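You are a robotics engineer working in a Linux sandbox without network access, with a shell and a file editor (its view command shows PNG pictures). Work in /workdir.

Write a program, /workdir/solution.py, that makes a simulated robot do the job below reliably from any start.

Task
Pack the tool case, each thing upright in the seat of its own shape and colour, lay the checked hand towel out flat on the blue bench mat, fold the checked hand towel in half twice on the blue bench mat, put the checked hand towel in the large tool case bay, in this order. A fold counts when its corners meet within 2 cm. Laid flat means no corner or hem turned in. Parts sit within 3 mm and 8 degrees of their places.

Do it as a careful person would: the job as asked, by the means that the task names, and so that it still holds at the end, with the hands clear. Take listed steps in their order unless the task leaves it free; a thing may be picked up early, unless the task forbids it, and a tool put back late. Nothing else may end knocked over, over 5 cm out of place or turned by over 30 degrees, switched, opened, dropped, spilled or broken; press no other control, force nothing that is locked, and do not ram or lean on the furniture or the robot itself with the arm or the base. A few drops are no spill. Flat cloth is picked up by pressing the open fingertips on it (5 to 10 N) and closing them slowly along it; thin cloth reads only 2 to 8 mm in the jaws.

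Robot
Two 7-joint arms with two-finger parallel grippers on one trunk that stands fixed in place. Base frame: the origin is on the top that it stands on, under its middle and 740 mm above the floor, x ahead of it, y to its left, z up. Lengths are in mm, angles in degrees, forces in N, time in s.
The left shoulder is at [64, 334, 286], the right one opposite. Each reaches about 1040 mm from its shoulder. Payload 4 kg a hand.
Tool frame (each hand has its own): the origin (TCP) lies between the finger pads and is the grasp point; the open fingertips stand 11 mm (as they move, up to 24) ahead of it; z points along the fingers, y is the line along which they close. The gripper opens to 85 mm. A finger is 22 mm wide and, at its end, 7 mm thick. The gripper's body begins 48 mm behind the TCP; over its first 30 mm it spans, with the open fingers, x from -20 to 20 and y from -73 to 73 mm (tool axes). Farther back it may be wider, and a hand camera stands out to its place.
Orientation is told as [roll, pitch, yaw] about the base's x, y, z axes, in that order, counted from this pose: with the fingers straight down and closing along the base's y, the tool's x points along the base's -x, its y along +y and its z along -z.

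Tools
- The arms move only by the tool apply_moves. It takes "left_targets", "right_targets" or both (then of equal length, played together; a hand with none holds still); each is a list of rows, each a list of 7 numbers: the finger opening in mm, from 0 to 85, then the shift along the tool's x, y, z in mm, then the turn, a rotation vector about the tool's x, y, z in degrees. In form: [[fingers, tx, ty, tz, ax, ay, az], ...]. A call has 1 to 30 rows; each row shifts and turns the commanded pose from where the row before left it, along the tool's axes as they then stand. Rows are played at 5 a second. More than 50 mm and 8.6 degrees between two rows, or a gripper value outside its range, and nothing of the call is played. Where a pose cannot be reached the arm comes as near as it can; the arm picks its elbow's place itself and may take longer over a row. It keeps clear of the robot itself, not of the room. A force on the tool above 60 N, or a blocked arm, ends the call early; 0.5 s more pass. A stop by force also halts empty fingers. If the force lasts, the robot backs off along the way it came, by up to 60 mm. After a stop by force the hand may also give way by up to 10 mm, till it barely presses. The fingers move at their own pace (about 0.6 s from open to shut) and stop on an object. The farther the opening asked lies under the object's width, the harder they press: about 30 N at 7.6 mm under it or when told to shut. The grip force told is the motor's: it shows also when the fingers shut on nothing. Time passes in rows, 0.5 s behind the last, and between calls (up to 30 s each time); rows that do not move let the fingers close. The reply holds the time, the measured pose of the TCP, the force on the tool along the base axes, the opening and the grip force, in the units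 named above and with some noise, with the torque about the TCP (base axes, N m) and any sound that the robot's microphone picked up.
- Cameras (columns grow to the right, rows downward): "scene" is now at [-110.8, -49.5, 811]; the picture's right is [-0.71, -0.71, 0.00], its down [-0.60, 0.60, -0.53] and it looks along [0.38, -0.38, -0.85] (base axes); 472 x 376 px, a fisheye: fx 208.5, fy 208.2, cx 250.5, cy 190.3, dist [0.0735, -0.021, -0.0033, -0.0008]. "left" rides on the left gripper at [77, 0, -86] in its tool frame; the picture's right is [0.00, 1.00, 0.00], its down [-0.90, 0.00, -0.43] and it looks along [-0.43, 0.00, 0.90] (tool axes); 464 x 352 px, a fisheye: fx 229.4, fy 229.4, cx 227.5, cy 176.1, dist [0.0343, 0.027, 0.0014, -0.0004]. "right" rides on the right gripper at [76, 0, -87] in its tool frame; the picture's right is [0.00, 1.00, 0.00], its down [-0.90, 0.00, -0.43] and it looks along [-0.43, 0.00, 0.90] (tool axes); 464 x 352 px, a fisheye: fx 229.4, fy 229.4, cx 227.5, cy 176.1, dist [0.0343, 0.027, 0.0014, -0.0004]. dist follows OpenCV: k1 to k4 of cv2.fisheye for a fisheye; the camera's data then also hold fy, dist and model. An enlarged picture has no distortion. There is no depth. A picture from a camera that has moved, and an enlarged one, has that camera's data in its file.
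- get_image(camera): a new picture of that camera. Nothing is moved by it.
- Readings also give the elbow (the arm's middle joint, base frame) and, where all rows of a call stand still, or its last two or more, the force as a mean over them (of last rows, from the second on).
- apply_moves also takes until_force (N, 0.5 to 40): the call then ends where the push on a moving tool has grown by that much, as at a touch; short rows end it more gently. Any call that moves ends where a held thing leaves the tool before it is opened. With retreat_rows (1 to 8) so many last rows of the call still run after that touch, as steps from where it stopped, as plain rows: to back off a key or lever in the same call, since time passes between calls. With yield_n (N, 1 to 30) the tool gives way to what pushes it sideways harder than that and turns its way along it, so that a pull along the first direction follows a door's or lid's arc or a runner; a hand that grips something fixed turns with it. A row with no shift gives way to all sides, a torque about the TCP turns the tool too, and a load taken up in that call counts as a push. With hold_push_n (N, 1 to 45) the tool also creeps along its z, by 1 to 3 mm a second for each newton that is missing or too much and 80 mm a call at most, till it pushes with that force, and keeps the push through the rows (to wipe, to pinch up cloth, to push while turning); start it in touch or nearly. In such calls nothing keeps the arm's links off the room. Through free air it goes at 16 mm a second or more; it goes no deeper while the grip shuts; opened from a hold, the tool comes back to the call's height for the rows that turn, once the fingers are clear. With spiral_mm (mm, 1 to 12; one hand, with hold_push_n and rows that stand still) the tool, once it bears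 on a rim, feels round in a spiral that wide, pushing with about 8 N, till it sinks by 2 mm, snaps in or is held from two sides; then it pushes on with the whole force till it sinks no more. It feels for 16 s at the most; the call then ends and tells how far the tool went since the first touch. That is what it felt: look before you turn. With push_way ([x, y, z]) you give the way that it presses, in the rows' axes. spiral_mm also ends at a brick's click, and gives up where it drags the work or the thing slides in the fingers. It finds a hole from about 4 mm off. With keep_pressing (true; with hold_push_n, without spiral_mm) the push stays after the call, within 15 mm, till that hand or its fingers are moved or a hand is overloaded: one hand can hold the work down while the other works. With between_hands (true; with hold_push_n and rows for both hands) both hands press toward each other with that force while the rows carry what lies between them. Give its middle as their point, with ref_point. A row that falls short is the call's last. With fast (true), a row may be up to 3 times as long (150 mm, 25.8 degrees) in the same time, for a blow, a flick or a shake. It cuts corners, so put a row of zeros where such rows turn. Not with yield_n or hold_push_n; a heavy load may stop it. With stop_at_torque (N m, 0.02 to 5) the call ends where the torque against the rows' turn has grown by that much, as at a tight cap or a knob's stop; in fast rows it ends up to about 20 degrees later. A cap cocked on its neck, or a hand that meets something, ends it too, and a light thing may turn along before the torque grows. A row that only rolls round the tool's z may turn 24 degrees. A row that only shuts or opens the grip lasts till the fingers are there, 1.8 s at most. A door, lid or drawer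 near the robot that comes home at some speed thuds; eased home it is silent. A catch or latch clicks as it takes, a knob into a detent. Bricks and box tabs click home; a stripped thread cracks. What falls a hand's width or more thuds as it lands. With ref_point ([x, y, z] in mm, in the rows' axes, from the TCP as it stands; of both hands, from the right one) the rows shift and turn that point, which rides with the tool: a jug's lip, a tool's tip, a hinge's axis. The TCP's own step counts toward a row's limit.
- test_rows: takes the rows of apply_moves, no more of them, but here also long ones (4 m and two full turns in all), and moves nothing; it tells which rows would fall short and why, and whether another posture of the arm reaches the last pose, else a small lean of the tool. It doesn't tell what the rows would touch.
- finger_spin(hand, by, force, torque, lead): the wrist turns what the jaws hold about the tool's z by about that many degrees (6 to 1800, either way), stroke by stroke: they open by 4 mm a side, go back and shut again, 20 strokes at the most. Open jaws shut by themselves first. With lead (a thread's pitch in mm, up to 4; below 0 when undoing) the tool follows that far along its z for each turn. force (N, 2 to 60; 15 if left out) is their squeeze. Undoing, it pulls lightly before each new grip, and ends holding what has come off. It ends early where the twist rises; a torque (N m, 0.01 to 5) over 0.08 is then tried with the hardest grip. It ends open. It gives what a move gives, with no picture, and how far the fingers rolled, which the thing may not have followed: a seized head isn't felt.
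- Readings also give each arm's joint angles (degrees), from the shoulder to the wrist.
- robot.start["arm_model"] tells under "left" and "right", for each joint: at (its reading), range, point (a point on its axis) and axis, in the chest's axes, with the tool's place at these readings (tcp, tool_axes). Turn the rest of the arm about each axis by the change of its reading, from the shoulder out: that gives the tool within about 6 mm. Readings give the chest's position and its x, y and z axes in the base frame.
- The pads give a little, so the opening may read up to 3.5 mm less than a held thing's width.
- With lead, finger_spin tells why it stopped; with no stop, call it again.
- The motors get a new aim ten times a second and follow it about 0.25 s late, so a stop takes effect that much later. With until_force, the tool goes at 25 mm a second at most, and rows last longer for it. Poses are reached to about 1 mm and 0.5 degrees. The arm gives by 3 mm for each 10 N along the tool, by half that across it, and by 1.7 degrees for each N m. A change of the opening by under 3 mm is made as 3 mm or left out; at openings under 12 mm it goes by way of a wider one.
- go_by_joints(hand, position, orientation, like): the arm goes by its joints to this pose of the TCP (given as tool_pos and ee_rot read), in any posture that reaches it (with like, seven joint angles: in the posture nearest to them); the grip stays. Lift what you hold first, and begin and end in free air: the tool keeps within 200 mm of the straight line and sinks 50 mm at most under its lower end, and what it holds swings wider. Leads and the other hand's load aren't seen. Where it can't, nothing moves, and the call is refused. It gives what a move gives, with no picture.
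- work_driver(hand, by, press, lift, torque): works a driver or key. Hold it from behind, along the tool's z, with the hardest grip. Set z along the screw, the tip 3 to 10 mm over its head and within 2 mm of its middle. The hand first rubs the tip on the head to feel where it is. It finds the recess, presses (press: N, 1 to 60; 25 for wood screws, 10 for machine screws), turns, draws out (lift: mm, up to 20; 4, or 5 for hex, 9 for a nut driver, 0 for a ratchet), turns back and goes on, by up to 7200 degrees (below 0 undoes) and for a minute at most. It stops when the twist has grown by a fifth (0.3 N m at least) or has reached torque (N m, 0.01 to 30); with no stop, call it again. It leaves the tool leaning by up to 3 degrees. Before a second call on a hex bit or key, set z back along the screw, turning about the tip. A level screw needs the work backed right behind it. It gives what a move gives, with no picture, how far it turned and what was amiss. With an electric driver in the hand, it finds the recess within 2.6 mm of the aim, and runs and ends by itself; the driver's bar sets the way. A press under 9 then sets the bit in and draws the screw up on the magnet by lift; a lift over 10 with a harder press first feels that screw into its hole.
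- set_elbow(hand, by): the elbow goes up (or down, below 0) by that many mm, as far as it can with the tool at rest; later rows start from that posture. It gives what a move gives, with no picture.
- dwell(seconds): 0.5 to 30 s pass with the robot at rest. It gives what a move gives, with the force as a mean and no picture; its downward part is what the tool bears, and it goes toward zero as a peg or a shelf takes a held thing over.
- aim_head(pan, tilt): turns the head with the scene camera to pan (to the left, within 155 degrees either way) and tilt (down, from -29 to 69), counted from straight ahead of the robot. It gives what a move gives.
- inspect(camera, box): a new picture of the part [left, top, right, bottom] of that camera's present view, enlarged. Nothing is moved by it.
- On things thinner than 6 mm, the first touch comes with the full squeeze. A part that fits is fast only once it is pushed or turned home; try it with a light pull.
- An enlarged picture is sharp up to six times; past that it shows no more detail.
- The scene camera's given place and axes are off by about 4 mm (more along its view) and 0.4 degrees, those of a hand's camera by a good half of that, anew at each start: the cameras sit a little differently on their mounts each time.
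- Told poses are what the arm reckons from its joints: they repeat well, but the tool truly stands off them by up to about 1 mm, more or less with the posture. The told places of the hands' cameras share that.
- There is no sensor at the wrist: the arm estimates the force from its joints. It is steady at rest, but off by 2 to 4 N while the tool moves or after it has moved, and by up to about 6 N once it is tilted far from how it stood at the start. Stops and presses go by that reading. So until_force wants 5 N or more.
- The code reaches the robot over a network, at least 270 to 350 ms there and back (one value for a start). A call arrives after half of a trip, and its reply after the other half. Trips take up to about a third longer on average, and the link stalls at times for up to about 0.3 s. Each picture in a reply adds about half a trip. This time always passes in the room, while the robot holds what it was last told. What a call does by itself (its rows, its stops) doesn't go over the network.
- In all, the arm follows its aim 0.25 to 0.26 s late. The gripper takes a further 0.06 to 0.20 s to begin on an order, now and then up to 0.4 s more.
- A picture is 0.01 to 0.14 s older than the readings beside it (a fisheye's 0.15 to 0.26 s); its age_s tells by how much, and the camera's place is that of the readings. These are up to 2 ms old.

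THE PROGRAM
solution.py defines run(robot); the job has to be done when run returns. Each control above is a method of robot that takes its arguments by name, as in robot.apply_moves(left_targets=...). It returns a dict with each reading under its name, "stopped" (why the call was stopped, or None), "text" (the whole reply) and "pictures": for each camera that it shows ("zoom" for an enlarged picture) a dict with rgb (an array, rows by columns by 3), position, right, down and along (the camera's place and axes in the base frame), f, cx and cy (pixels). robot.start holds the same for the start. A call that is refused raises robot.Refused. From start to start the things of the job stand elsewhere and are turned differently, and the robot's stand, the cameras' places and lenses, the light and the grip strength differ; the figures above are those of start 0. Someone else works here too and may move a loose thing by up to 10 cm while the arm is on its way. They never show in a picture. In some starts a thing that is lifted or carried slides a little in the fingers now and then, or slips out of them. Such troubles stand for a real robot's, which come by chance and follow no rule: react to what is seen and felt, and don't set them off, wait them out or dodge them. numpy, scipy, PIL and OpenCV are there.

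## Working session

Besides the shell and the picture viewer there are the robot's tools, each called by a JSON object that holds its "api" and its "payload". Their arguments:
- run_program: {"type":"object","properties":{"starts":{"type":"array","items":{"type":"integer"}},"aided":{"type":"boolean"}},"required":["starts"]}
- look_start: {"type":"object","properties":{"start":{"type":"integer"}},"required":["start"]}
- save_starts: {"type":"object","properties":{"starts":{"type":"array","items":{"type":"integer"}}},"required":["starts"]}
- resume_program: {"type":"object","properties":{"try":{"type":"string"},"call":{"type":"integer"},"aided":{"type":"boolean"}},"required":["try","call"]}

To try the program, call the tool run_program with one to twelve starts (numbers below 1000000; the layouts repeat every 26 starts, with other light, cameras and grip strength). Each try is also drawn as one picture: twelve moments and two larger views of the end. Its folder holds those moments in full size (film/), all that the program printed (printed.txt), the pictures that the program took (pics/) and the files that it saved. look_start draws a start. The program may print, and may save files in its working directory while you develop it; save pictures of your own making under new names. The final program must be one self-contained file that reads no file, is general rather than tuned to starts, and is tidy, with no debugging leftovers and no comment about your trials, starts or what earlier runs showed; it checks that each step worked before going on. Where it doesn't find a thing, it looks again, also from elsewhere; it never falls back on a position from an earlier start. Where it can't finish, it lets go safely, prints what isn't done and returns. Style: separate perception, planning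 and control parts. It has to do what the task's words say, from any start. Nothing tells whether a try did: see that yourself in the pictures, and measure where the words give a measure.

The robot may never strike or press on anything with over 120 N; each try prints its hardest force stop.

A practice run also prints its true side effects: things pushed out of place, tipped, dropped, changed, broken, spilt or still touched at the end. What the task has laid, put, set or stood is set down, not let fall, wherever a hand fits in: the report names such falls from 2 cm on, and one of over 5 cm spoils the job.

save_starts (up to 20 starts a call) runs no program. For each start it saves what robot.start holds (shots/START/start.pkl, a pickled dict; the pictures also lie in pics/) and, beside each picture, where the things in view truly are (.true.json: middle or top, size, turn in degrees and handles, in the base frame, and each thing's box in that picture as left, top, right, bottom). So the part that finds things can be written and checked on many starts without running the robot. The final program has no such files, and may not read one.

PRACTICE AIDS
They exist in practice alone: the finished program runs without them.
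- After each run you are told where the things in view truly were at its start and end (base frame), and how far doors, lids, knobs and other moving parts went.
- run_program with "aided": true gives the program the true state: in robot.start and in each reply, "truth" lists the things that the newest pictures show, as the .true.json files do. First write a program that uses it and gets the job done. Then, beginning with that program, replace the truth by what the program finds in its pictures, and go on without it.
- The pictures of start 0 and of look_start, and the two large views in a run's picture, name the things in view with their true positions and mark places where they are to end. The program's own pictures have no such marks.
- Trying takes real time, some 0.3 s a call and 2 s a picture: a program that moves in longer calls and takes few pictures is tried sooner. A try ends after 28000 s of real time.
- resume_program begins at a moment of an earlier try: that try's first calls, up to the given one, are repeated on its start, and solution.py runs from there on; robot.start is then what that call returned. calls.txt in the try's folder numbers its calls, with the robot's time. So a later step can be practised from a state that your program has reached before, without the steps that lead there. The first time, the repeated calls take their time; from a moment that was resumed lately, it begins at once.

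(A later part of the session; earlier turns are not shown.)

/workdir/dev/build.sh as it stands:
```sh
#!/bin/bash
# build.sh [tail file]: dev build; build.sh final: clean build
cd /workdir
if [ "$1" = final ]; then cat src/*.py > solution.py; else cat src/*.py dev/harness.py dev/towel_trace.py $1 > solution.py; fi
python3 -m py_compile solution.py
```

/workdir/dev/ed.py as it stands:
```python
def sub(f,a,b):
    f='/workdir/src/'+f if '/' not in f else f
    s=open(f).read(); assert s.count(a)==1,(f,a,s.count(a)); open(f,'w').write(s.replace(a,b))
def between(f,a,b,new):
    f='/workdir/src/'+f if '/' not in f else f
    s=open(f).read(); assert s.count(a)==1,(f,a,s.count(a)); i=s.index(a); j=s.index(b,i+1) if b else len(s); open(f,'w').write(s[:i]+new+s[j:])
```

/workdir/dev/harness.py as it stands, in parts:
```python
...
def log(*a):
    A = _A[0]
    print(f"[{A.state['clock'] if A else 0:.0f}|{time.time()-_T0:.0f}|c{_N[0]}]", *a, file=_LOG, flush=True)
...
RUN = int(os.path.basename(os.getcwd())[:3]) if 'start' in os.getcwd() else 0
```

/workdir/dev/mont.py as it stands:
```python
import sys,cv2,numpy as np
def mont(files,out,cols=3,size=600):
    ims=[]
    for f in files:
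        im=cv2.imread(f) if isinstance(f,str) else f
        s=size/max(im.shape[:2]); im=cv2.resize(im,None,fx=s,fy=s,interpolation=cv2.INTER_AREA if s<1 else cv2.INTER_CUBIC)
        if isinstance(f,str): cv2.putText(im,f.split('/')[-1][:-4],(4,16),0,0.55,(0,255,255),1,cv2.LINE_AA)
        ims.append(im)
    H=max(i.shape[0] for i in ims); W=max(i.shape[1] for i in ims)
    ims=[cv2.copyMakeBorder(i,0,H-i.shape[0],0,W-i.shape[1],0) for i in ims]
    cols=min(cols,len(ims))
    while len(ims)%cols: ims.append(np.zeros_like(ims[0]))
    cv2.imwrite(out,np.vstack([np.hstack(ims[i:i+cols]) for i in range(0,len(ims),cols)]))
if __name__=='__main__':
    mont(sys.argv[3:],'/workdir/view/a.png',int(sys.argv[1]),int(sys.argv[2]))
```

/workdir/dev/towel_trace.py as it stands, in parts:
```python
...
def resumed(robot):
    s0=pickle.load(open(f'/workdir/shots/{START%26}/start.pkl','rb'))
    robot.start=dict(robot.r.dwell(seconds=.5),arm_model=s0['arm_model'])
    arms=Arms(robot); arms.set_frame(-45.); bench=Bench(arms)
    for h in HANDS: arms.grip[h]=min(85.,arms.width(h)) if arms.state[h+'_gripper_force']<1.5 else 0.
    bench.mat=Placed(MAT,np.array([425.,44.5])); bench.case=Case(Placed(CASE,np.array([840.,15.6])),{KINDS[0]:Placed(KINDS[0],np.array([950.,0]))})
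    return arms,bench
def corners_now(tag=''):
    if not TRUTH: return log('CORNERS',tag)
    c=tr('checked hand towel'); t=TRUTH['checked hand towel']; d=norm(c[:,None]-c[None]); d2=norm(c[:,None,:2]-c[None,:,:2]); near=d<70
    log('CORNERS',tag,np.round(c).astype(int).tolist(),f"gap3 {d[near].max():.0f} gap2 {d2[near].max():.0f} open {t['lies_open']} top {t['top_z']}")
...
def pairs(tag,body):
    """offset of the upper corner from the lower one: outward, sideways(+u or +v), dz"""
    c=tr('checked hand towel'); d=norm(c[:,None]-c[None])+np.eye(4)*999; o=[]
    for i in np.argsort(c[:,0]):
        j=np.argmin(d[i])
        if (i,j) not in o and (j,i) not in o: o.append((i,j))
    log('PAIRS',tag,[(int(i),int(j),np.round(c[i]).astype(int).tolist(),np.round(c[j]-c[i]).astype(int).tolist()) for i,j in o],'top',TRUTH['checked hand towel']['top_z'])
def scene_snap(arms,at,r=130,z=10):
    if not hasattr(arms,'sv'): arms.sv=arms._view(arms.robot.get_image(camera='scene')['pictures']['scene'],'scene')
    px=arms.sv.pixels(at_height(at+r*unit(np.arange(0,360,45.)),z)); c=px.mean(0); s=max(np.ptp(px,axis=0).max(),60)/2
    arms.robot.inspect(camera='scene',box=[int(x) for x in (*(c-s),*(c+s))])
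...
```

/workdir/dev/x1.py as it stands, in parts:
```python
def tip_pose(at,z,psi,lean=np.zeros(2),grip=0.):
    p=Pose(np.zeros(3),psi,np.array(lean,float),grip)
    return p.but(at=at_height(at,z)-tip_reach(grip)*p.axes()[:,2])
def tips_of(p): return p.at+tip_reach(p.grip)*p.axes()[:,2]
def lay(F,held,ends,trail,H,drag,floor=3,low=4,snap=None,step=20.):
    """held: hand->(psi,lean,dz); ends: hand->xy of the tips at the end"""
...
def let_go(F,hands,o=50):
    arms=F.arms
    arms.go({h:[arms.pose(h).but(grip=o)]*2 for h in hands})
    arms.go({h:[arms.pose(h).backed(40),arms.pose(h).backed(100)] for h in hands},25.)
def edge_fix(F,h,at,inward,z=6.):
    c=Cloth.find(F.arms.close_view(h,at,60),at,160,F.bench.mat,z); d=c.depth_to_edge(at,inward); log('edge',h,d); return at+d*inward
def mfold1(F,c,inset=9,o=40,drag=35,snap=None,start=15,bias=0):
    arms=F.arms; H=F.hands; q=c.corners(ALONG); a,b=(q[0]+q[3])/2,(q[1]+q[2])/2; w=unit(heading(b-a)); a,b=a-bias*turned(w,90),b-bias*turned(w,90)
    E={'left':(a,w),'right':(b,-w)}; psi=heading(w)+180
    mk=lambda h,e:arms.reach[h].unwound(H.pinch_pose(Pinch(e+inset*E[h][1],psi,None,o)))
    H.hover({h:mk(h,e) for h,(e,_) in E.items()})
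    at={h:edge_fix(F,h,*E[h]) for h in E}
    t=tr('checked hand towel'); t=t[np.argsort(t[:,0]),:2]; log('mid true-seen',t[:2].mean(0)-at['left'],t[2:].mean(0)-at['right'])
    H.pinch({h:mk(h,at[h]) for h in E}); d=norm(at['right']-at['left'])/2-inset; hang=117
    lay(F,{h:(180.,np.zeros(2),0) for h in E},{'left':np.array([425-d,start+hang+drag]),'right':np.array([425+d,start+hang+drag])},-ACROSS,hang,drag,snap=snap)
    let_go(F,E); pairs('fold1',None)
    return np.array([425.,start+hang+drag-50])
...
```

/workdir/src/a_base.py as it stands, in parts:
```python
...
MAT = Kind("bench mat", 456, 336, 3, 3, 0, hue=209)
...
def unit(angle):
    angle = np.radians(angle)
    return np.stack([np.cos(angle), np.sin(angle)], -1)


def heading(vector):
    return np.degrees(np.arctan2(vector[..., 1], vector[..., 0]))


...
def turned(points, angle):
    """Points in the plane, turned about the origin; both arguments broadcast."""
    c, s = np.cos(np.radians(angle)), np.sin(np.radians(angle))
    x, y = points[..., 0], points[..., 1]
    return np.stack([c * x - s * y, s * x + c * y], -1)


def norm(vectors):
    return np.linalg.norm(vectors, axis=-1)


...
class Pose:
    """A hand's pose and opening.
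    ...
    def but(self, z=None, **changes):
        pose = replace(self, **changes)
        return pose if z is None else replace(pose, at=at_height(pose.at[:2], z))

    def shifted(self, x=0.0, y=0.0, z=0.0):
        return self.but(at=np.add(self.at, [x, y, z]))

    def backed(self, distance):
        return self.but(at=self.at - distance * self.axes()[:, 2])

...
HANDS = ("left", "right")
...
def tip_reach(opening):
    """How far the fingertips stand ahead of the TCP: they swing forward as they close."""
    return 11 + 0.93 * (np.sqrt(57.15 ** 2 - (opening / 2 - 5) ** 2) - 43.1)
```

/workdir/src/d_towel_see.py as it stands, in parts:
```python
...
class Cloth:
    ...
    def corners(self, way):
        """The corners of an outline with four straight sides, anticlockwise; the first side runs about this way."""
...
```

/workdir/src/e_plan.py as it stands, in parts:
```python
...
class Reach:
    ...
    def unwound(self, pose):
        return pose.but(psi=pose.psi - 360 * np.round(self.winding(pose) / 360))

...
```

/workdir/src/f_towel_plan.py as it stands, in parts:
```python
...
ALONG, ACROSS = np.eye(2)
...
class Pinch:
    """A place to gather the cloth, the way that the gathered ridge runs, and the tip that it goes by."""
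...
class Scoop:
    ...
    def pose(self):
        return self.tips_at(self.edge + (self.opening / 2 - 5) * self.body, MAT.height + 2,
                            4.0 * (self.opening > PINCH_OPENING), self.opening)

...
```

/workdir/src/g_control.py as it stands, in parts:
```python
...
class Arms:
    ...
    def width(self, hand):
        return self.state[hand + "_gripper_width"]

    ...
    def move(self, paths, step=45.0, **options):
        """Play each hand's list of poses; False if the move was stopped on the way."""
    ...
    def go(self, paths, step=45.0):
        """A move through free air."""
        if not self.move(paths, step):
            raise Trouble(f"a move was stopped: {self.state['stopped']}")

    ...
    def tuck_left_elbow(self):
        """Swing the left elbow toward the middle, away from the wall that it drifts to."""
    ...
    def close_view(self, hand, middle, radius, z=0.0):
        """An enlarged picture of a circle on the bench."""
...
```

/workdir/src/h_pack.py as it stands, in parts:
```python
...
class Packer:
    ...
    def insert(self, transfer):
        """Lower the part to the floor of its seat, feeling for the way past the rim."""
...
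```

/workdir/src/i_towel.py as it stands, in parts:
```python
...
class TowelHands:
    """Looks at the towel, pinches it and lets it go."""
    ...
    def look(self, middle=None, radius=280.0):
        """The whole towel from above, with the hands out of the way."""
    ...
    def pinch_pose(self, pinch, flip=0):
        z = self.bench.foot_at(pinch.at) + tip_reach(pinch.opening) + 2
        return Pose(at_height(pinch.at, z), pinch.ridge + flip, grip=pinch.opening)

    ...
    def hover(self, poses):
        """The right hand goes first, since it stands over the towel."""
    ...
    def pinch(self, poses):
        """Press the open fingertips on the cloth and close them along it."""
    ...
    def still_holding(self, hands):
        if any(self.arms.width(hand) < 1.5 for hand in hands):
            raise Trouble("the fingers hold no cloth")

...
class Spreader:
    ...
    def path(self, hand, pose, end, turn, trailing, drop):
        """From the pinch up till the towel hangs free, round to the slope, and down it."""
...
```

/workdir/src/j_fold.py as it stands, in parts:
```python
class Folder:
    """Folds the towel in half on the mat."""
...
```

```bash
cd /workdir; grep -vE " view |trace|File|^    " runs/081_start7/log.txt | cut -c1-330 | tail -22; ls runs/081_start7/pics/*.png;  python3 dev/mont.py 3 464 $(ls runs/081_start7/pics/*zoom.png | tail -3)
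```

```text
[313|55|c23] follow<lay l [234.1  15.3 163.9 179.8  -0.1   0.    0. ] e[-2.2  0.3 -5.  -0.2] w2.7 gf7.1 F[-0.2  3.5  0.6] j[84, 33, 12, 89, -8, 59, -24] el133 r [613.1  15.6 163.6 180.1  -0.2  -0.1   0. ] e[-0.6  0.6 -5.3  0.1] w2.4 gf27.6 F[ 2.5 -0.9 -4.2] j[-5, 22, 12, 109, -6, 50, -25] el-93 
[316|63|c25] follow<lay l [236.4  65.3 126.4 179.8  -0.1  -0.1   0. ] e[ 0.   0.3  0.5 -0.2] w2.7 gf6.4 F[0.4 0.6 0.3] j[79, 34, 12, 96, -8, 51, -18] el150 r [613.6  64.8 125.7 180.1  -0.2  -0.1   0. ] e[-0.1 -0.2 -0.2  0.1] w2.4 gf27.9 F[ 1.4 -1.7 -2.5] j[0, 28, 11, 106, -7, 46, -30] el-53 
[319|71|c26] follow<lay l [236.1 167.2  30.4 180.2   0.3   0.3   0. ] e[-0.3  0.2 -0.5  0.2] w2.7 gf6.9 F[ 0.6 -0.8  1.1] j[66, 40, 10, 108, -11, 32, -4] el182 r [614.4 166.4  30.8 179.6   0.1  -0.1   0. ] e[ 0.8 -0.6 -0.1 -0.4] w2.4 gf27.7 F[ 2.8 -1.5 -1.1] j[7, 45, 9, 97, -10, 39, -38] el41 
[321|74|c27] let_go<mfold1 l [236.2 167.4  30.5 180.2   0.4   0.4  50. ] e[0.1 0.2 0.1 0. ] w50.3 gf0.1 F[ 0.2 -0.6  0.5] j[66, 40, 10, 108, -11, 32, -4] el182 r [614.1 166.5  30.5 179.7   0.1  -0.2  50. ] e[-0.3  0.1 -0.3  0.1] w50.0 gf0.1 F[ 2.8 -0.1 -3. ] j[7, 45, 9, 97, -10, 39, -38] el41 
[323|76|c28] let_go<mfold1 l [236.  166.9 131.  180.2  -0.    0.3  50. ] e[ 0.6  0.1  0.5 -0. ] w50.3 gf0.1 F[-1.3  1.  -0.9] j[68, 30, 12, 103, -8, 48, -7] el199 r [614.8 166.4 129.7 179.6   0.1  -0.2  50. ] e[ 0.9 -0.5 -0.8 -0.1] w50.0 gf0.1 F[ 2.7  0.7 -3.6] j[9, 35, 11, 92, -8, 53, -40] el3 
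[323|76|c28] PAIRS fold1 [(0, 1, [225, 47, 5], [1, 2, -1]), (3, 2, [617, 42, 4], [4, 5, 0])] top 19.0
[326|77|c29] park<look l [ 69.2 295.8 329.3 180.1  -0.    0.1  50. ] e[ 0.2 -0.1 -0.7  0.1] w50.3 gf0.0 F[ 0.5  1.3 -0.5] j[59, -7, 16, 109, 2, 78, 1] el294 
[330|79|c31] go_to_look<look r [424.7  72.  339.2 270.    0.2   0.   50. ] e[-0.3 -1.  -0.8  0. ] w50.0 gf0.0 F[ 3.8 -0.4 -2.7] j[8, -1, -7, 101, 0, 79, 30] el-199 
[332|81|c33]   look spread 0.50 flat False rect [426.6 111.  402.  138.8  -1. ]
[332|81|c33] CORNERS end1 [[225, 47, 5], [226, 49, 4], [621, 47, 4], [617, 42, 4]] gap3 6 gap2 6 open 0.51 top 19.0
[335|83|c34] hover<mfold2p r [423.2  29.9 115.4 269.2  -0.2  15.2  44. ] e[-0.8  0.9  0.7  0.2] w43.9 gf0.0 F[ 1.5  0.2 -0.3] j[-21, 11, -21, 145, -26, 15, 69] el-164 
[339|85|c35] hover<mfold2p l [426.7 210.4 117.  268.8  -0.5 -20.1  40. ] e[-0.2 -1.3  1.8 -0.2] w41.1 gf0.1 F[-0.   1.8 -1.7] j[52, 54, 26, 63, -42, 75, -65] el238 
[341|87|c37] edge left 9.5
[343|89|c39] edge right -3.0
[349|92|c40] pinch<mfold2p r [424.8  40.   84.7 269.   -0.2  14.6  44. ] e[ 0.5 -9.3 31.9 -0. ] w43.9 gf0.0 F[ 2.1 -1.6 -3. ] j[-52, 53, -86, 145, 82, 48, -49] el-242 l [426.4 171.4  56.3 269.3  -0.2 -20.2  40. ] e[ 0.3 -0.1  0.7  0.3] w41.1 gf0.0 F[-0.1  2.3 -1.3] j[56, 58, 24, 66, -45, 67, -65] el215  right hand out of reach, 
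[351|93|c41] pinch<mfold2p r [426.8  44.4  71.2 269.   -0.2  14.5  44. ] e[ 2.5 -4.9 43.4 -0. ] w43.9 gf0.1 F[ 4.3 -1.2 -2. ] j[-49, 59, -86, 145, 86, 53, -53] el-229 l [425.7 171.9  46.6 269.3  -0.3 -20.2  40. ] e[-0.4  0.4 16.   0.3] w41.1 gf0.1 F[ 1.8  1.6 -0.1] j[56, 59, 24, 66, -45, 66, -65] el215  right hand out of reach, 
[354|100|c42] pinch<mfold2p r [427.4  49.6  52.7 269.1  -0.4  14.2   0. ] e[  0.6   5.2 -18.5   0.1] w0.0 gf22.5 F[ 2.1 -0.4 -2.4] j[-46, 61, -82, 145, 92, 54, -57] el-211 l [426.9 164.5  30.5 269.1   0.2 -20.2   0. ] e[  1.1  -7.4 -16.1  -0.2] w8.2 gf20.9 F[-1.1  1.2  6.6] j[56, 60, 23, 67, -46, 64, -64] el212 
[354|100|c42] PINCHED [(0.0, 22.5), (8.2, 20.9)] [(0.0, 22.5), (8.2, 20.9)]
[354|100|c42] Traceback (most recent call last):
<run_path>.Trouble: the fingers hold no cloth

[354|100|c42] end, cpu 1.103482037
runs/081_start7/pics/170_zoom.png
runs/081_start7/pics/176_right.png
runs/081_start7/pics/178_zoom.png
runs/081_start7/pics/183_left.png
runs/081_start7/pics/185_zoom.png
runs/081_start7/pics/187_zoom.png
runs/081_start7/pics/207_zoom.png
runs/081_start7/pics/212_zoom.png
runs/081_start7/pics/214_zoom.png
```

View /workdir/view/a.png

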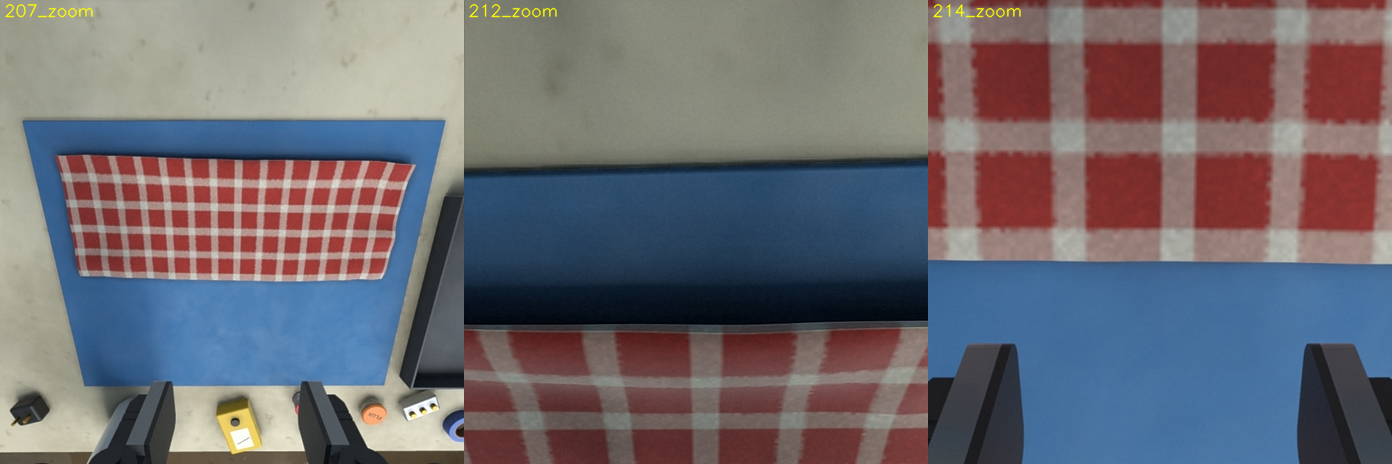

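```bash
cd /workdir; python3 - <<'E'
import sys; sys.path.insert(0,'dev')
from ed import *
s=open('dev/xm.py').read()
s=s[:s.index('def mfold1')]
s+='''def mfold1(F,c,inset=9,o=40,drag=35,snap=None,end=82):
    arms=F.arms; H=F.hands; q=c.corners(ALONG); a,b=(q[0]+q[3])/2,(q[1]+q[2])/2; w=unit(heading(b-a))
    E={'left':(a,w),'right':(b,-w)}; psi=heading(w)+180
    mk=lambda h,e:arms.reach[h].unwound(H.pinch_pose(Pinch(e+inset*E[h][1],psi,None,o)))
    H.hover({h:mk(h,e) for h,(e,_) in E.items()})
    at={h:edge_fix(F,h,*E[h]) for h in E}
    H.pinch({h:mk(h,at[h]) for h in E}); d=norm(at['right']-at['left'])/2-inset; hang=117
    lay(F,{h:(180.,np.zeros(2),0) for h in E},{'left':np.array([425-d,end]),'right':np.array([425+d,end])},ACROSS,hang,drag,snap=snap)
    let_go(F,E); pairs('fold1',None)
    return np.array([425.,end+50])
def mfold2(F,c,inset=10,os=40,oh=44,drag=55,snap=None,side=22,ov=4,dz=0,slack=0,e=np.array([290.,190]),back=14,push=4,way=1):
    arms=F.arms; H=F.hands; q=c.corners(ALONG); sp,hem=(q[0]+q[1])/2,(q[2]+q[3])/2; w=unit(heading(q[2]-q[3])); n=turned(w,90)
    R=lambda e:arms.reach['right'].unwound(tip_pose(e+inset*n,MAT.height+3,heading(w)+270,np.zeros(2),os))
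    L=lambda e:arms.reach['left'].unwound(tip_pose(e-(ov+11*np.cos(np.radians(side)))*n,MAT.height+1+11*np.sin(np.radians(side)),heading(w)+270,-side*n,oh))
    H.hover({'left':L(hem),'right':R(sp)})
    sp=edge_fix(F,'right',sp,n,9.); hem=edge_fix(F,'left',hem,-n,6.)
    if back:
        p=L(hem-5*n); arms.go({'left':[p.shifted(z=22)]}); arms.move({'left':[p]},5.,until_force=6); p=arms.pose('left')
        arms.move({'left':[p,p,p.shifted(*(-back*n))]},3.,hold_push_n=push); arms.go({'left':[arms.pose('left').shifted(z=25),L(hem).backed(90)]})
        arms.close_view('left',hem,60,6.); corners_now('slid')
    H.pinch({'right':R(sp),'left':L(hem)}); H.still_holding(HANDS)
    t={h:tips_of(arms.pose(h)) for h in HANDS}; gap=(t['left']-t['right'])[:2]; log('gap',gap,t); corners_now('pinched')
    if snap: scene_snap(arms,hem-50*n,90,10)
    g=turned(gap,-heading(w)); hang=180
    lay(F,{'left':(270.,-side*ACROSS,4),'right':(270.,np.zeros(2),dz)},{'left':e,'right':e-(g[1]-slack)*ACROSS},way*ALONG,hang,drag,low=5,snap=snap)
    let_go(F,HANDS); corners_now('fold2')
    return e+[85*way,-55]
'''
open('dev/xm.py','w').write(s)
E
cat > dev/t_.py <<'E'
def dev(robot):
    arms,bench=resumed(robot); H=TowelHands(bench); F=Folder(H)
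    c=H.look(np.array([425.,50]),220)
    c=H.look(mfold1(F,c),220); corners_now('end1')
    c=H.look(mfold2(F,c,snap=150,e=np.array([275.,195])),140); corners_now('end2')
E
cat dev/xm.py dev/t_.py > dev/x1.py; dev/build.sh dev/x1.py
cat > dev/show.sh <<'E'
#!/bin/bash
# show.sh RUN n : key log lines and the last n zoom pictures
cd /workdir; grep -E "CORNERS|PAIRS| gap|PINCH|Trouble|Error|reach|  look|NOTE" runs/$1/log.txt | cut -c1-200
python3 dev/mont.py 4 ${3:-380} $(ls runs/$1/pics/*zoom.png | tail -$2)
E
chmod +x dev/show.sh
```

```text
(no output)
```

{"api": "resume_program", "payload": {"try": "074_start7", "call": 137, "aided": true}}

```text
start 7: the program ran to its end; ended at 396 s after 69 calls; force stops 0; side effects: none; picture: runs/082_start7/film.png
truly, at the start (base frame, mm): solder reel middle [269.0, -480.0, 15.0], turned -136.0 degrees; signal finder middle [169.0, -443.0, 17.0], turned 62.0 degrees; flux tin middle [335.0, -571.0, 11.0], turned 112.0 degrees; aerial splitter middle [393.0, -614.0, 14.0], turned 162.0 degrees; fuse carton middle [249.0, -544.0, 12.0], turned 48.0 degrees; tape roll middle [420.0, -700.0, 10.0], turned -11.0 degrees; meter battery middle [503.0, -800.0, 9.0], turned 165.0 degrees; power adaptor middle [588.0, -827.0, 23.0], turned 51.0 degrees; checked hand towel middle [713.0, -225.0, 22.0], its own corners [[693.0, -289.0, 1.0], [576.0, -203.0, 2.0], [685.0, -142.0, 8.0], [827.0, -214.0, 1.0]], 27% lying open; blue bench mat top [332.0, -269.0, 3.0], turned -45.0 degrees; large tool case bay top [552.0, -530.0, 5.0], turned -45.0 degrees; tool case middle [605.0, -583.0, 18.0], turned -45.0 degrees
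truly, at the end (base frame, mm): solder reel middle [269.0, -480.0, 15.0], turned -136.0 degrees; signal finder middle [169.0, -443.0, 17.0], turned 62.0 degrees; flux tin middle [335.0, -571.0, 11.0], turned 112.0 degrees; aerial splitter middle [393.0, -614.0, 14.0], turned 162.0 degrees; fuse carton middle [249.0, -544.0, 12.0], turned 48.0 degrees; power adaptor middle [588.0, -827.0, 23.0], turned 51.0 degrees; checked hand towel middle [351.0, -165.0, 8.0], its own corners [[454.0, -222.0, 4.0], [459.0, -168.0, 5.0], [465.0, -181.0, 7.0], [447.0, -229.0, 10.0]], 28% lying open; blue bench mat top [332.0, -269.0, 3.0], turned -45.0 degrees; large tool case bay top [552.0, -530.0, 5.0], turned -45.0 degrees
```

```bash
cd /workdir; dev/show.sh 082_start7 8
```

```text
[278|7|c7]   look spread 0.97 flat True rect [430.   42.1 395.3 271.    0. ]
[308|42|c22] PINCHED [(3.7, 4.5), (2.0, 7.4)] [(3.7, 3.7), (2.0, 7.6)]
[323|80|c28] PAIRS fold1 [(0, 1, [228, 202, 5], [2, 2, 0]), (3, 2, [622, 192, 5], [1, 11, -1])] top 27.0
[331|87|c33]   look spread 0.50 flat False rect [428.5 139.2 394.  139.7   0.8]
[331|87|c33] CORNERS end1 [[228, 202, 5], [230, 204, 5], [624, 204, 4], [622, 192, 5]] gap3 11 gap2 11 open 0.52 top 27.0
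[351|108|c45] CORNERS slid [[231, 202, 5], [232, 204, 5], [623, 204, 4], [622, 192, 5]] gap3 12 gap2 12 open 0.5 top 27.0
[368|160|c52] PINCHED [(3.7, 28.0), (3.7, 7.4)] [(3.7, 27.9), (3.7, 8.2)]
[368|160|c52] gap [  3.7 110.5] {'left': array([432.3, 190.7,   8.3]), 'right': array([428.6,  80.2,   5. ])}
[368|160|c52] CORNERS pinched [[238, 188, 5], [250, 196, 4], [608, 198, 4], [609, 189, 5]] gap3 14 gap2 14 open 0.47 top 27.0
[374|190|c57] CORNERS hang [[511, 168, 4], [497, 193, 24], [528, 192, 22], [513, 159, 4]] gap3 42 gap2 37 open 0.06 top 222.0
[377|203|c59] CORNERS touch [[510, 169, 4], [473, 206, 4], [503, 206, 4], [511, 159, 5]] gap3 60 gap2 60 open 0.11 top 186.0
[381|228|c61] CORNERS down [[478, 164, 4], [443, 206, 5], [457, 201, 7], [478, 154, 10]] gap3 62 gap2 62 open 0.27 top 32.0
[386|239|c63] CORNERS fold2 [[478, 164, 4], [443, 206, 5], [457, 201, 7], [478, 154, 10]] gap3 62 gap2 62 open 0.28 top 35.0
[395|244|c68]   look spread 0.27 flat False rect [365.8 128.7 220.9 154.1  -1.4]
[395|244|c68] CORNERS end2 [[478, 164, 4], [443, 206, 5], [457, 201, 7], [478, 154, 10]] gap3 62 gap2 62 open 0.28 top 35.0
```

View /workdir/view/a.png

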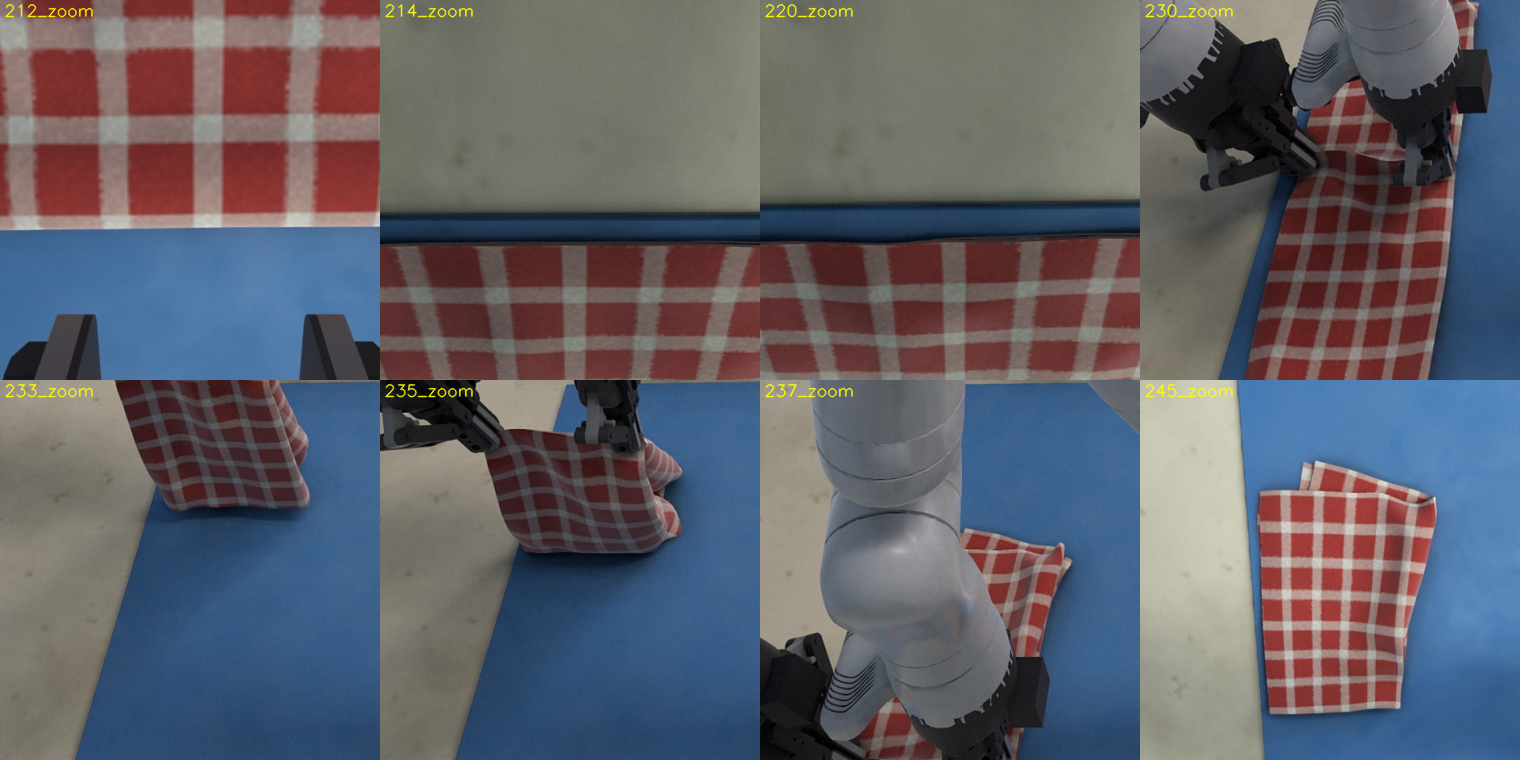

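```bash
cd /workdir; grep -E "\|c(4[0-9]|5[0-2])\]" runs/082_start7/log.txt | sed -E 's/ j\[[^]]*\] el-?[0-9]+//g' | cut -c1-260; sed -n 1,60p dev/xlib.py | cut -c1-220
```

```text
[343|96|c40] mfold2<<module> l [429.3 196.2  49.9 270.1   0.2 -22.1  44. ] e[-0.1  0.3 -0.3  0.1] w44.5 gf0.0 F[ 0.6  0.1 -1.1] 
[345|98|c41] mfold2<<module> l [429.4 195.9  29.3 270.    0.2 -22.2  44. ] e[ 0.  -0.   1.1  0. ] w44.5 gf0.1 F[-0.1  1.3  2.1] 
[348|104|c42] mfold2<<module> l [429.9 183.1  28.7 269.9  -0.1 -21.9  44. ] e[ 0.5  1.2 -0.6 -0.2] w44.5 gf0.1 F[1.2 3.7 1.3] 
[349|106|c43] mfold2<<module> l [428.7 233.8 111.1 269.9  -0.  -22.   44. ] e[-0.7 -0.8 -0.6 -0.1] w44.5 gf0.0 F[ 0.1  1.9 -1.6] 
[351|108|c45] view mfold2<<module> left [[231, 202, 5], [232, 204, 5], [623, 204, 4], [622, 192, 5]] open 0.5 top 27.0
[351|108|c45] CORNERS slid [[231, 202, 5], [232, 204, 5], [623, 204, 4], [622, 192, 5]] gap3 12 gap2 12 open 0.5 top 27.0
[353|110|c46] pinch<mfold2 r [427.5  78.9  53.2 269.9   0.2  -0.   40. ] e[-0.4 -0.2 -0.  -0.1] w39.4 gf0.0 F[1.4 0.6 1.1] l [429.1 200.6  53.3 269.9  -0.  -22.   44. ] e[-0.3 -0.3  0.1 -0.1] w44.5 gf0.0 F[ 0.2  0.6 -0.2] 
[355|113|c47] pinch<mfold2 r [427.7  79.1  28.3 269.9  -0.3   0.   40. ] e[-0.2  0.1  0.1 -0.1] w39.4 gf0.1 F[ 1.9 -1.1  0.2] l [429.5 201.2  29.1 270.4   0.2 -22.   44. ] e[0.1 0.3 0.9 0.4] w44.5 gf0.1 F[-1.6  0.8  0.2] 
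[362|139|c48] pinch<mfold2 r [428.6  80.   28.9 270.3  -0.    0.3   0. ] e[0.9 0.9 0.6 0.4] w3.7 gf28.0 F[ 2.3 -0.4  8.6] l [432.  199.8  30.4 270.    0.7 -22.1   0. ] e[ 2.5 -1.5  1.3 -0.4] w3.7 gf7.4 F[0.1 0.9 6.9] 
[368|160|c52] PINCHED [(3.7, 28.0), (3.7, 7.4)] [(3.7, 27.9), (3.7, 8.2)]
[368|160|c52] gap [  3.7 110.5] {'left': array([432.3, 190.7,   8.3]), 'right': array([428.6,  80.2,   5. ])}
[368|160|c52] CORNERS pinched [[238, 188, 5], [250, 196, 4], [608, 198, 4], [609, 189, 5]] gap3 14 gap2 14 open 0.47 top 27.0
import numpy as np, time, cv2, json, pickle
from scipy.spatial.transform import Rotation as Rot
S=np.sqrt(.5)
B=np.array([[S,S,0],[-S,S,0],[0,0,1]])
R0=np.diag([-1.,1,-1])
BASE={'left':np.array([60,330,0])@B,'right':np.array([60,-330,0])@B}
def axes(q):
    return Rot.from_rotvec([q[5],-q[4],0],degrees=True).as_matrix()@Rot.from_euler('z',q[3],degrees=True).as_matrix()@R0
def Q(u,v,z,psi,lu=0,lv=0,g=85): return np.array([u,v,z,psi,lu,lv,g],float)
def f0(a): return np.round(np.array(a,float),1).tolist()
class X:
    def __init__(s,robot):
        s.r=robot; s.st=robot.start; s.cmd={}; s.t0=time.time()
        for h in ('left','right'): s.cmd[h]=s.meas(h); s.cmd[h][6]=s.st[h+'_gripper_width'] if s.st[h+'_gripper_force']<3 else 0; s.cmd[h][6]=min(85,max(0,s.cmd[h][6]))
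    def pose(s,h):
        return np.array(s.st[h+'_tool_pos'])@B, B.T@Rot.from_euler('xyz',s.st[h+'_ee_rot'],degrees=True).as_matrix()@R0
    def meas(s,h):
        p,R=s.pose(h); z=R[:,2]; t=np.degrees(np.arccos(np.clip(-z[2],-1,1))); l=z[:2]/max(np.linalg.norm(z[:2]),1e-9)*t
        M=Rot.from_rotvec([l[1],-l[0],0],degrees=True).as_matrix().T@R@R0
        psi=np.degrees(np.arctan2(M[1,0],M[0,0]))
        if h in s.cmd: ref=s.cmd[h][3]
        else:
            w=p-310*z-BASE[h]; j7=s.st[h+'_joint angles'][6]
            ref=np.degrees(np.arctan2(w[1],w[0]))+180+(j7 if h=='right' else -j7)
        psi+=360*np.round((ref-psi)/360)
        return np.array([*p,psi,*l,s.st[h+'_gripper_width']])
    def force(s,h): return np.array(s.st[h+'_contact_force'])@B
    def rows(s,paths,step=45,turn=8,frm='meas'):
        n=len(next(iter(paths.values()))); cur={h:s.cmd[h].copy() for h in paths}; seq={h:[] for h in paths}
        steps=step if isinstance(step,(list,tuple)) else [step]*n
        for i in range(n):
            k=1
            for h in paths:
                d=paths[h][i]-cur[h]
                k=max(k,np.ceil(np.linalg.norm(d[:3])/steps[i]-1e-6),np.ceil((abs(d[3])+np.linalg.norm(d[4:6]))/turn))
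            for h in paths:
                for j in range(1,int(k)+1): seq[h].append(cur[h]+(paths[h][i]-cur[h])*j/k)
                cur[h]=paths[h][i].copy()
        return seq
    def enc(s,q0,seq):
        p,R=q0[:3],axes(q0); out=[]
        for q in seq:
            R1=axes(q); out.append([float(x) for x in [np.clip(q[6],0,85),*(R.T@(q[:3]-p)),*Rot.from_matrix(R.T@R1).as_rotvec(degrees=True)]]); p,R=q[:3],R1
        return out
    def go(s,left=None,right=None,step=45,turn=8,tag='',**kw):
        paths={h:(v if isinstance(v,list) else [v]) for h,v in (('left',left),('right',right)) if v is not None}
        seq=s.rows(paths,step,turn); n=len(next(iter(seq.values())))
        for a in range(0,n,30):
            t=time.time()
            s.st=s.r.apply_moves(**{h+'_targets':s.enc(s.cmd[h],seq[h][a:a+30]) for h in seq},**kw)
            for h in seq: s.cmd[h]=seq[h][a:a+30][-1].copy()
            s.rep(tag,list(seq),t)
            if s.st['stopped'] or 'hold_push_n' in kw:
                for h in seq: g=s.cmd[h][6]; s.cmd[h]=s.meas(h); s.cmd[h][6]=g
                if s.st['stopped']: break
    def test(s,left=None,right=None):
        paths={h:(v if isinstance(v,list) else [v]) for h,v in (('left',left),('right',right)) if v is not None}
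        seq=s.rows(paths,300,45)
        return s.r.test_rows(**{h+'_targets':s.enc(s.cmd[h],seq[h]) for h in seq})['text']
    def rep(s,tag,hands,t):
```

```bash
cd /workdir; cat > dev/t_.py <<'E'
def press_slide(arms,h,p,d,f):
    arms.go({h:[p.shifted(z=22)]}); arms.move({h:[p.shifted(z=-3)]},5.,until_force=f); p=arms.pose(h)
    arms.move({h:[p,p,p,p.shifted(*d)]},3.,hold_push_n=f); arms.go({h:[arms.pose(h).shifted(z=25)]})
def dev(robot):
    arms,bench=resumed(robot); H=TowelHands(bench); F=Folder(H); n=ACROSS; U=arms.reach['left'].unwound
    arms.go({'right':[Pose(np.array([600.,0,330]),270.)]})
    def see(u,tag):
        arms.go({'left':[U(Pose(np.array([u,150.,90]),270.,grip=85))]}); arms.close_view('left',np.array([u,200.]),45,6.); corners_now(tag)
    def see(u,tag):
        arms.go({'left':[U(Pose(np.array([u-40,200.,80]),180.,grip=85))]}); arms.close_view('left',np.array([u,200.]),45,6.); corners_now(tag)
    arms.tuck_left_elbow(); see(425,'before')
    p=U(tip_pose(np.array([425.,186]),MAT.height+3+4,270.,-22*n,44)); arms.go({'left':[p.shifted(z=50)]}); press_slide(arms,'left',p,-14*n,8); see(425,'leaned 8N')
    see(310,'before')
    p=U(tip_pose(np.array([310.,198-22]),MAT.height+3,180.,np.zeros(2),44)); arms.go({'left':[p.shifted(z=22)]}); arms.move({'left':[p.shifted(z=-3)]},5.,until_force=8); p=arms.pose('left')
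    arms.move({'left':[p,p,p]+[p.shifted(0,-(44-g)/2).but(grip=g) for g in (40,35,30,30,30)]},hold_push_n=7); arms.go({'left':[arms.pose('left').shifted(z=25)]}); see(310,'closing')
    p=U(tip_pose(np.array([500.,175]),MAT.height+3,180.,np.zeros(2),0)); arms.go({'left':[p.shifted(z=50)]}); press_slide(arms,'left',p,-14*n,7); see(500,'shut 7N')
E
cat dev/xm.py dev/t_.py > dev/x1.py; dev/build.sh dev/x1.py
```

```text
(no output)
```

{"api": "resume_program", "payload": {"try": "082_start7", "call": 170, "aided": true}}

```text
start 7: the program ran to its end; ended at 385 s after 33 calls; force stops 0; side effects: none; picture: runs/083_start7/film.png
truly, at the start (base frame, mm): solder reel middle [269.0, -480.0, 15.0], turned -136.0 degrees; signal finder middle [169.0, -443.0, 17.0], turned 62.0 degrees; flux tin middle [335.0, -571.0, 11.0], turned 112.0 degrees; aerial splitter middle [393.0, -614.0, 14.0], turned 162.0 degrees; fuse carton middle [249.0, -544.0, 12.0], turned 48.0 degrees; tape roll middle [420.0, -700.0, 10.0], turned -11.0 degrees; meter battery middle [503.0, -800.0, 9.0], turned 165.0 degrees; power adaptor middle [588.0, -827.0, 23.0], turned 51.0 degrees; checked hand towel middle [713.0, -225.0, 22.0], its own corners [[693.0, -289.0, 1.0], [576.0, -203.0, 2.0], [685.0, -142.0, 8.0], [827.0, -214.0, 1.0]], 27% lying open; blue bench mat top [332.0, -269.0, 3.0], turned -45.0 degrees; large tool case bay top [552.0, -530.0, 5.0], turned -45.0 degrees; tool case middle [605.0, -583.0, 18.0], turned -45.0 degrees
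truly, at the end (base frame, mm): solder reel middle [269.0, -480.0, 15.0], turned -136.0 degrees; signal finder middle [169.0, -443.0, 17.0], turned 62.0 degrees; flux tin middle [335.0, -571.0, 11.0], turned 112.0 degrees; aerial splitter middle [393.0, -614.0, 14.0], turned 162.0 degrees; fuse carton middle [249.0, -544.0, 12.0], turned 48.0 degrees; tape roll middle [420.0, -700.0, 10.0], turned -11.0 degrees; meter battery middle [503.0, -800.0, 9.0], turned 165.0 degrees; power adaptor middle [588.0, -827.0, 23.0], turned 51.0 degrees; checked hand towel middle [399.0, -206.0, 6.0], its own corners [[310.0, -21.0, 4.0], [310.0, -24.0, 6.0], [582.0, -299.0, 4.0], [573.0, -307.0, 5.0]], 50% lying open; blue bench mat top [332.0, -269.0, 3.0], turned -45.0 degrees; large tool case bay top [552.0, -530.0, 5.0], turned -45.0 degrees; tool case middle [605.0, -583.0, 18.0], turned -45.0 degrees
```

```bash
cd /workdir; dev/show.sh 083_start7 5
```

```text
[340|110|c6] CORNERS before [[228, 202, 5], [230, 204, 5], [624, 204, 4], [622, 192, 5]] gap3 11 gap2 11 open 0.52 top 27.0
[357|129|c14] CORNERS leaned 8N [[232, 202, 5], [233, 204, 5], [622, 204, 4], [622, 192, 5]] gap3 13 gap2 13 open 0.5 top 27.0
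[361|132|c17] CORNERS before [[232, 202, 5], [233, 204, 5], [622, 204, 4], [622, 192, 5]] gap3 13 gap2 13 open 0.5 top 27.0
[371|149|c24] CORNERS closing [[235, 204, 4], [236, 202, 6], [622, 204, 4], [622, 192, 5]] gap3 12 gap2 12 open 0.5 top 27.0
[384|168|c32] CORNERS shut 7N [[234, 204, 4], [236, 202, 6], [623, 200, 4], [622, 188, 5]] gap3 12 gap2 12 open 0.5 top 27.0
```

View /workdir/view/a.png

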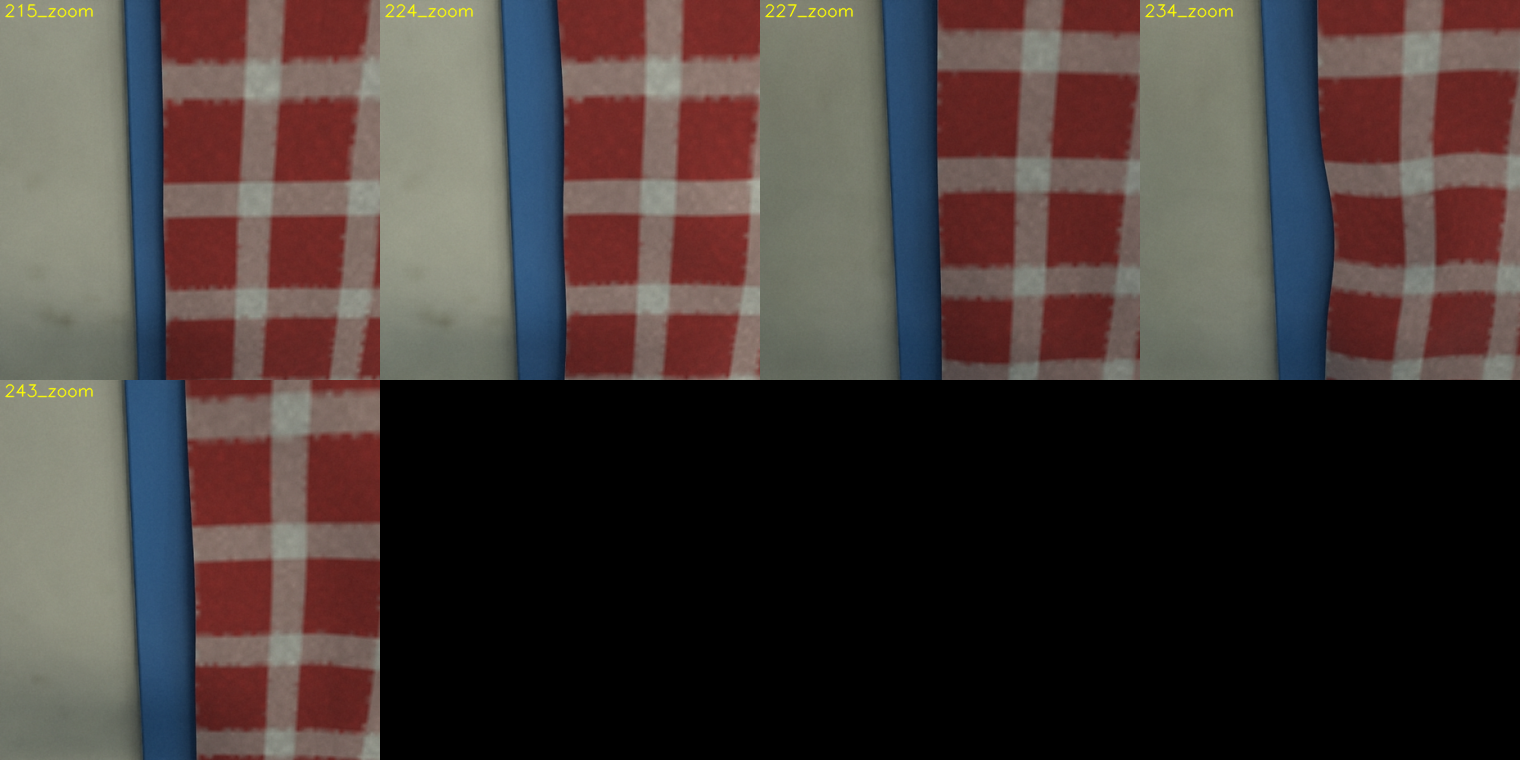

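```bash
cd /workdir; cat > dev/t_.py <<'E'
def trial(arms,h,u,o,f,slow,v=190):
    p=arms.reach[h].unwound(tip_pose(np.array([u,v]),MAT.height+3,270.,np.zeros(2),o))
    arms.go({h:[p.shifted(z=90)]}); arms.go({h:[p.shifted(z=22)]}); arms.move({h:[p.shifted(z=-3)]},5.,until_force=max(f,6)); p=arms.pose(h)
    gs=list(np.linspace(o,12,int(o/4)-2)[1:]) if slow else []
    arms.move({h:[p]*3+[p.shifted(z=tip_reach(g)-tip_reach(o)).but(grip=g) for g in gs]+[p.shifted(z=(tip_reach(12)-tip_reach(o))*slow).but(grip=0)]*3},hold_push_n=f)
    arms.go({h:[arms.pose(h).shifted(z=6)]*2}); scene_snap(arms,np.array([u,v]),50,10); corners_now(f'o{o} f{f} slow{slow} w{arms.width(h)}')
    arms.go({h:[arms.pose(h).but(grip=30)]*2+[arms.pose(h).but(grip=30).shifted(z=100)]})
def dev(robot):
    arms,bench=resumed(robot); H=TowelHands(bench); F=Folder(H)
    trial(arms,'right',555,52,22,1)
    arms.go({'right':[Pose(np.array([600.,0,330]),270.)]}); arms.tuck_left_elbow()
    trial(arms,'left',300,72,7,1)
    trial(arms,'left',430,56,3,1)
E
cat dev/xm.py dev/t_.py > dev/x1.py; dev/build.sh dev/x1.py
```

```text
(no output)
```

{"api": "resume_program", "payload": {"try": "082_start7", "call": 170, "aided": true}}

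```text
start 7: the program ran to its end; ended at 394 s after 24 calls; force stops 0; side effects: none; picture: runs/084_start7/film.png
truly, at the start (base frame, mm): solder reel middle [269.0, -480.0, 15.0], turned -136.0 degrees; signal finder middle [169.0, -443.0, 17.0], turned 62.0 degrees; flux tin middle [335.0, -571.0, 11.0], turned 112.0 degrees; aerial splitter middle [393.0, -614.0, 14.0], turned 162.0 degrees; fuse carton middle [249.0, -544.0, 12.0], turned 48.0 degrees; tape roll middle [420.0, -700.0, 10.0], turned -11.0 degrees; meter battery middle [503.0, -800.0, 9.0], turned 165.0 degrees; power adaptor middle [588.0, -827.0, 23.0], turned 51.0 degrees; checked hand towel middle [713.0, -225.0, 22.0], its own corners [[693.0, -289.0, 1.0], [576.0, -203.0, 2.0], [685.0, -142.0, 8.0], [827.0, -214.0, 1.0]], 27% lying open; blue bench mat top [332.0, -269.0, 3.0], turned -45.0 degrees; large tool case bay top [552.0, -530.0, 5.0], turned -45.0 degrees; tool case middle [605.0, -583.0, 18.0], turned -45.0 degrees
truly, at the end (base frame, mm): solder reel middle [269.0, -480.0, 15.0], turned -136.0 degrees; signal finder middle [169.0, -443.0, 17.0], turned 62.0 degrees; flux tin middle [335.0, -571.0, 11.0], turned 112.0 degrees; aerial splitter middle [393.0, -614.0, 14.0], turned 162.0 degrees; fuse carton middle [249.0, -544.0, 12.0], turned 48.0 degrees; tape roll middle [420.0, -700.0, 10.0], turned -11.0 degrees; meter battery middle [503.0, -800.0, 9.0], turned 165.0 degrees; power adaptor middle [588.0, -827.0, 23.0], turned 51.0 degrees; checked hand towel middle [411.0, -192.0, 8.0], its own corners [[325.0, -28.0, 5.0], [335.0, -32.0, 5.0], [590.0, -243.0, 1.0], [581.0, -285.0, 5.0]], 47% lying open; blue bench mat top [332.0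, -269.0, 3.0], turned -45.0 degrees; large tool case bay top [552.0, -530.0, 5.0], turned -45.0 degrees; tool case middle [605.0, -583.0, 18.0], turned -45.0 degrees
```

```bash
cd /workdir; dev/show.sh 084_start7 3
```

```text
[349|38|c7] CORNERS o52 f22 slow1 w5.1 [[245, 207, 5], [247, 209, 5], [602, 211, 13], [604, 201, 6]] gap3 13 gap2 11 open 0.46 top 44.0
[370|75|c15] CORNERS o72 f7 slow1 w11.9 [[259, 208, 4], [271, 207, 6], [617, 216, 4], [617, 202, 6]] gap3 15 gap2 15 open 0.47 top 29.0
[390|118|c22] CORNERS o56 f3 slow1 w2.7 [[250, 210, 5], [260, 214, 5], [588, 245, 1], [611, 208, 6]] gap3 43 gap2 43 open 0.47 top 29.0
```

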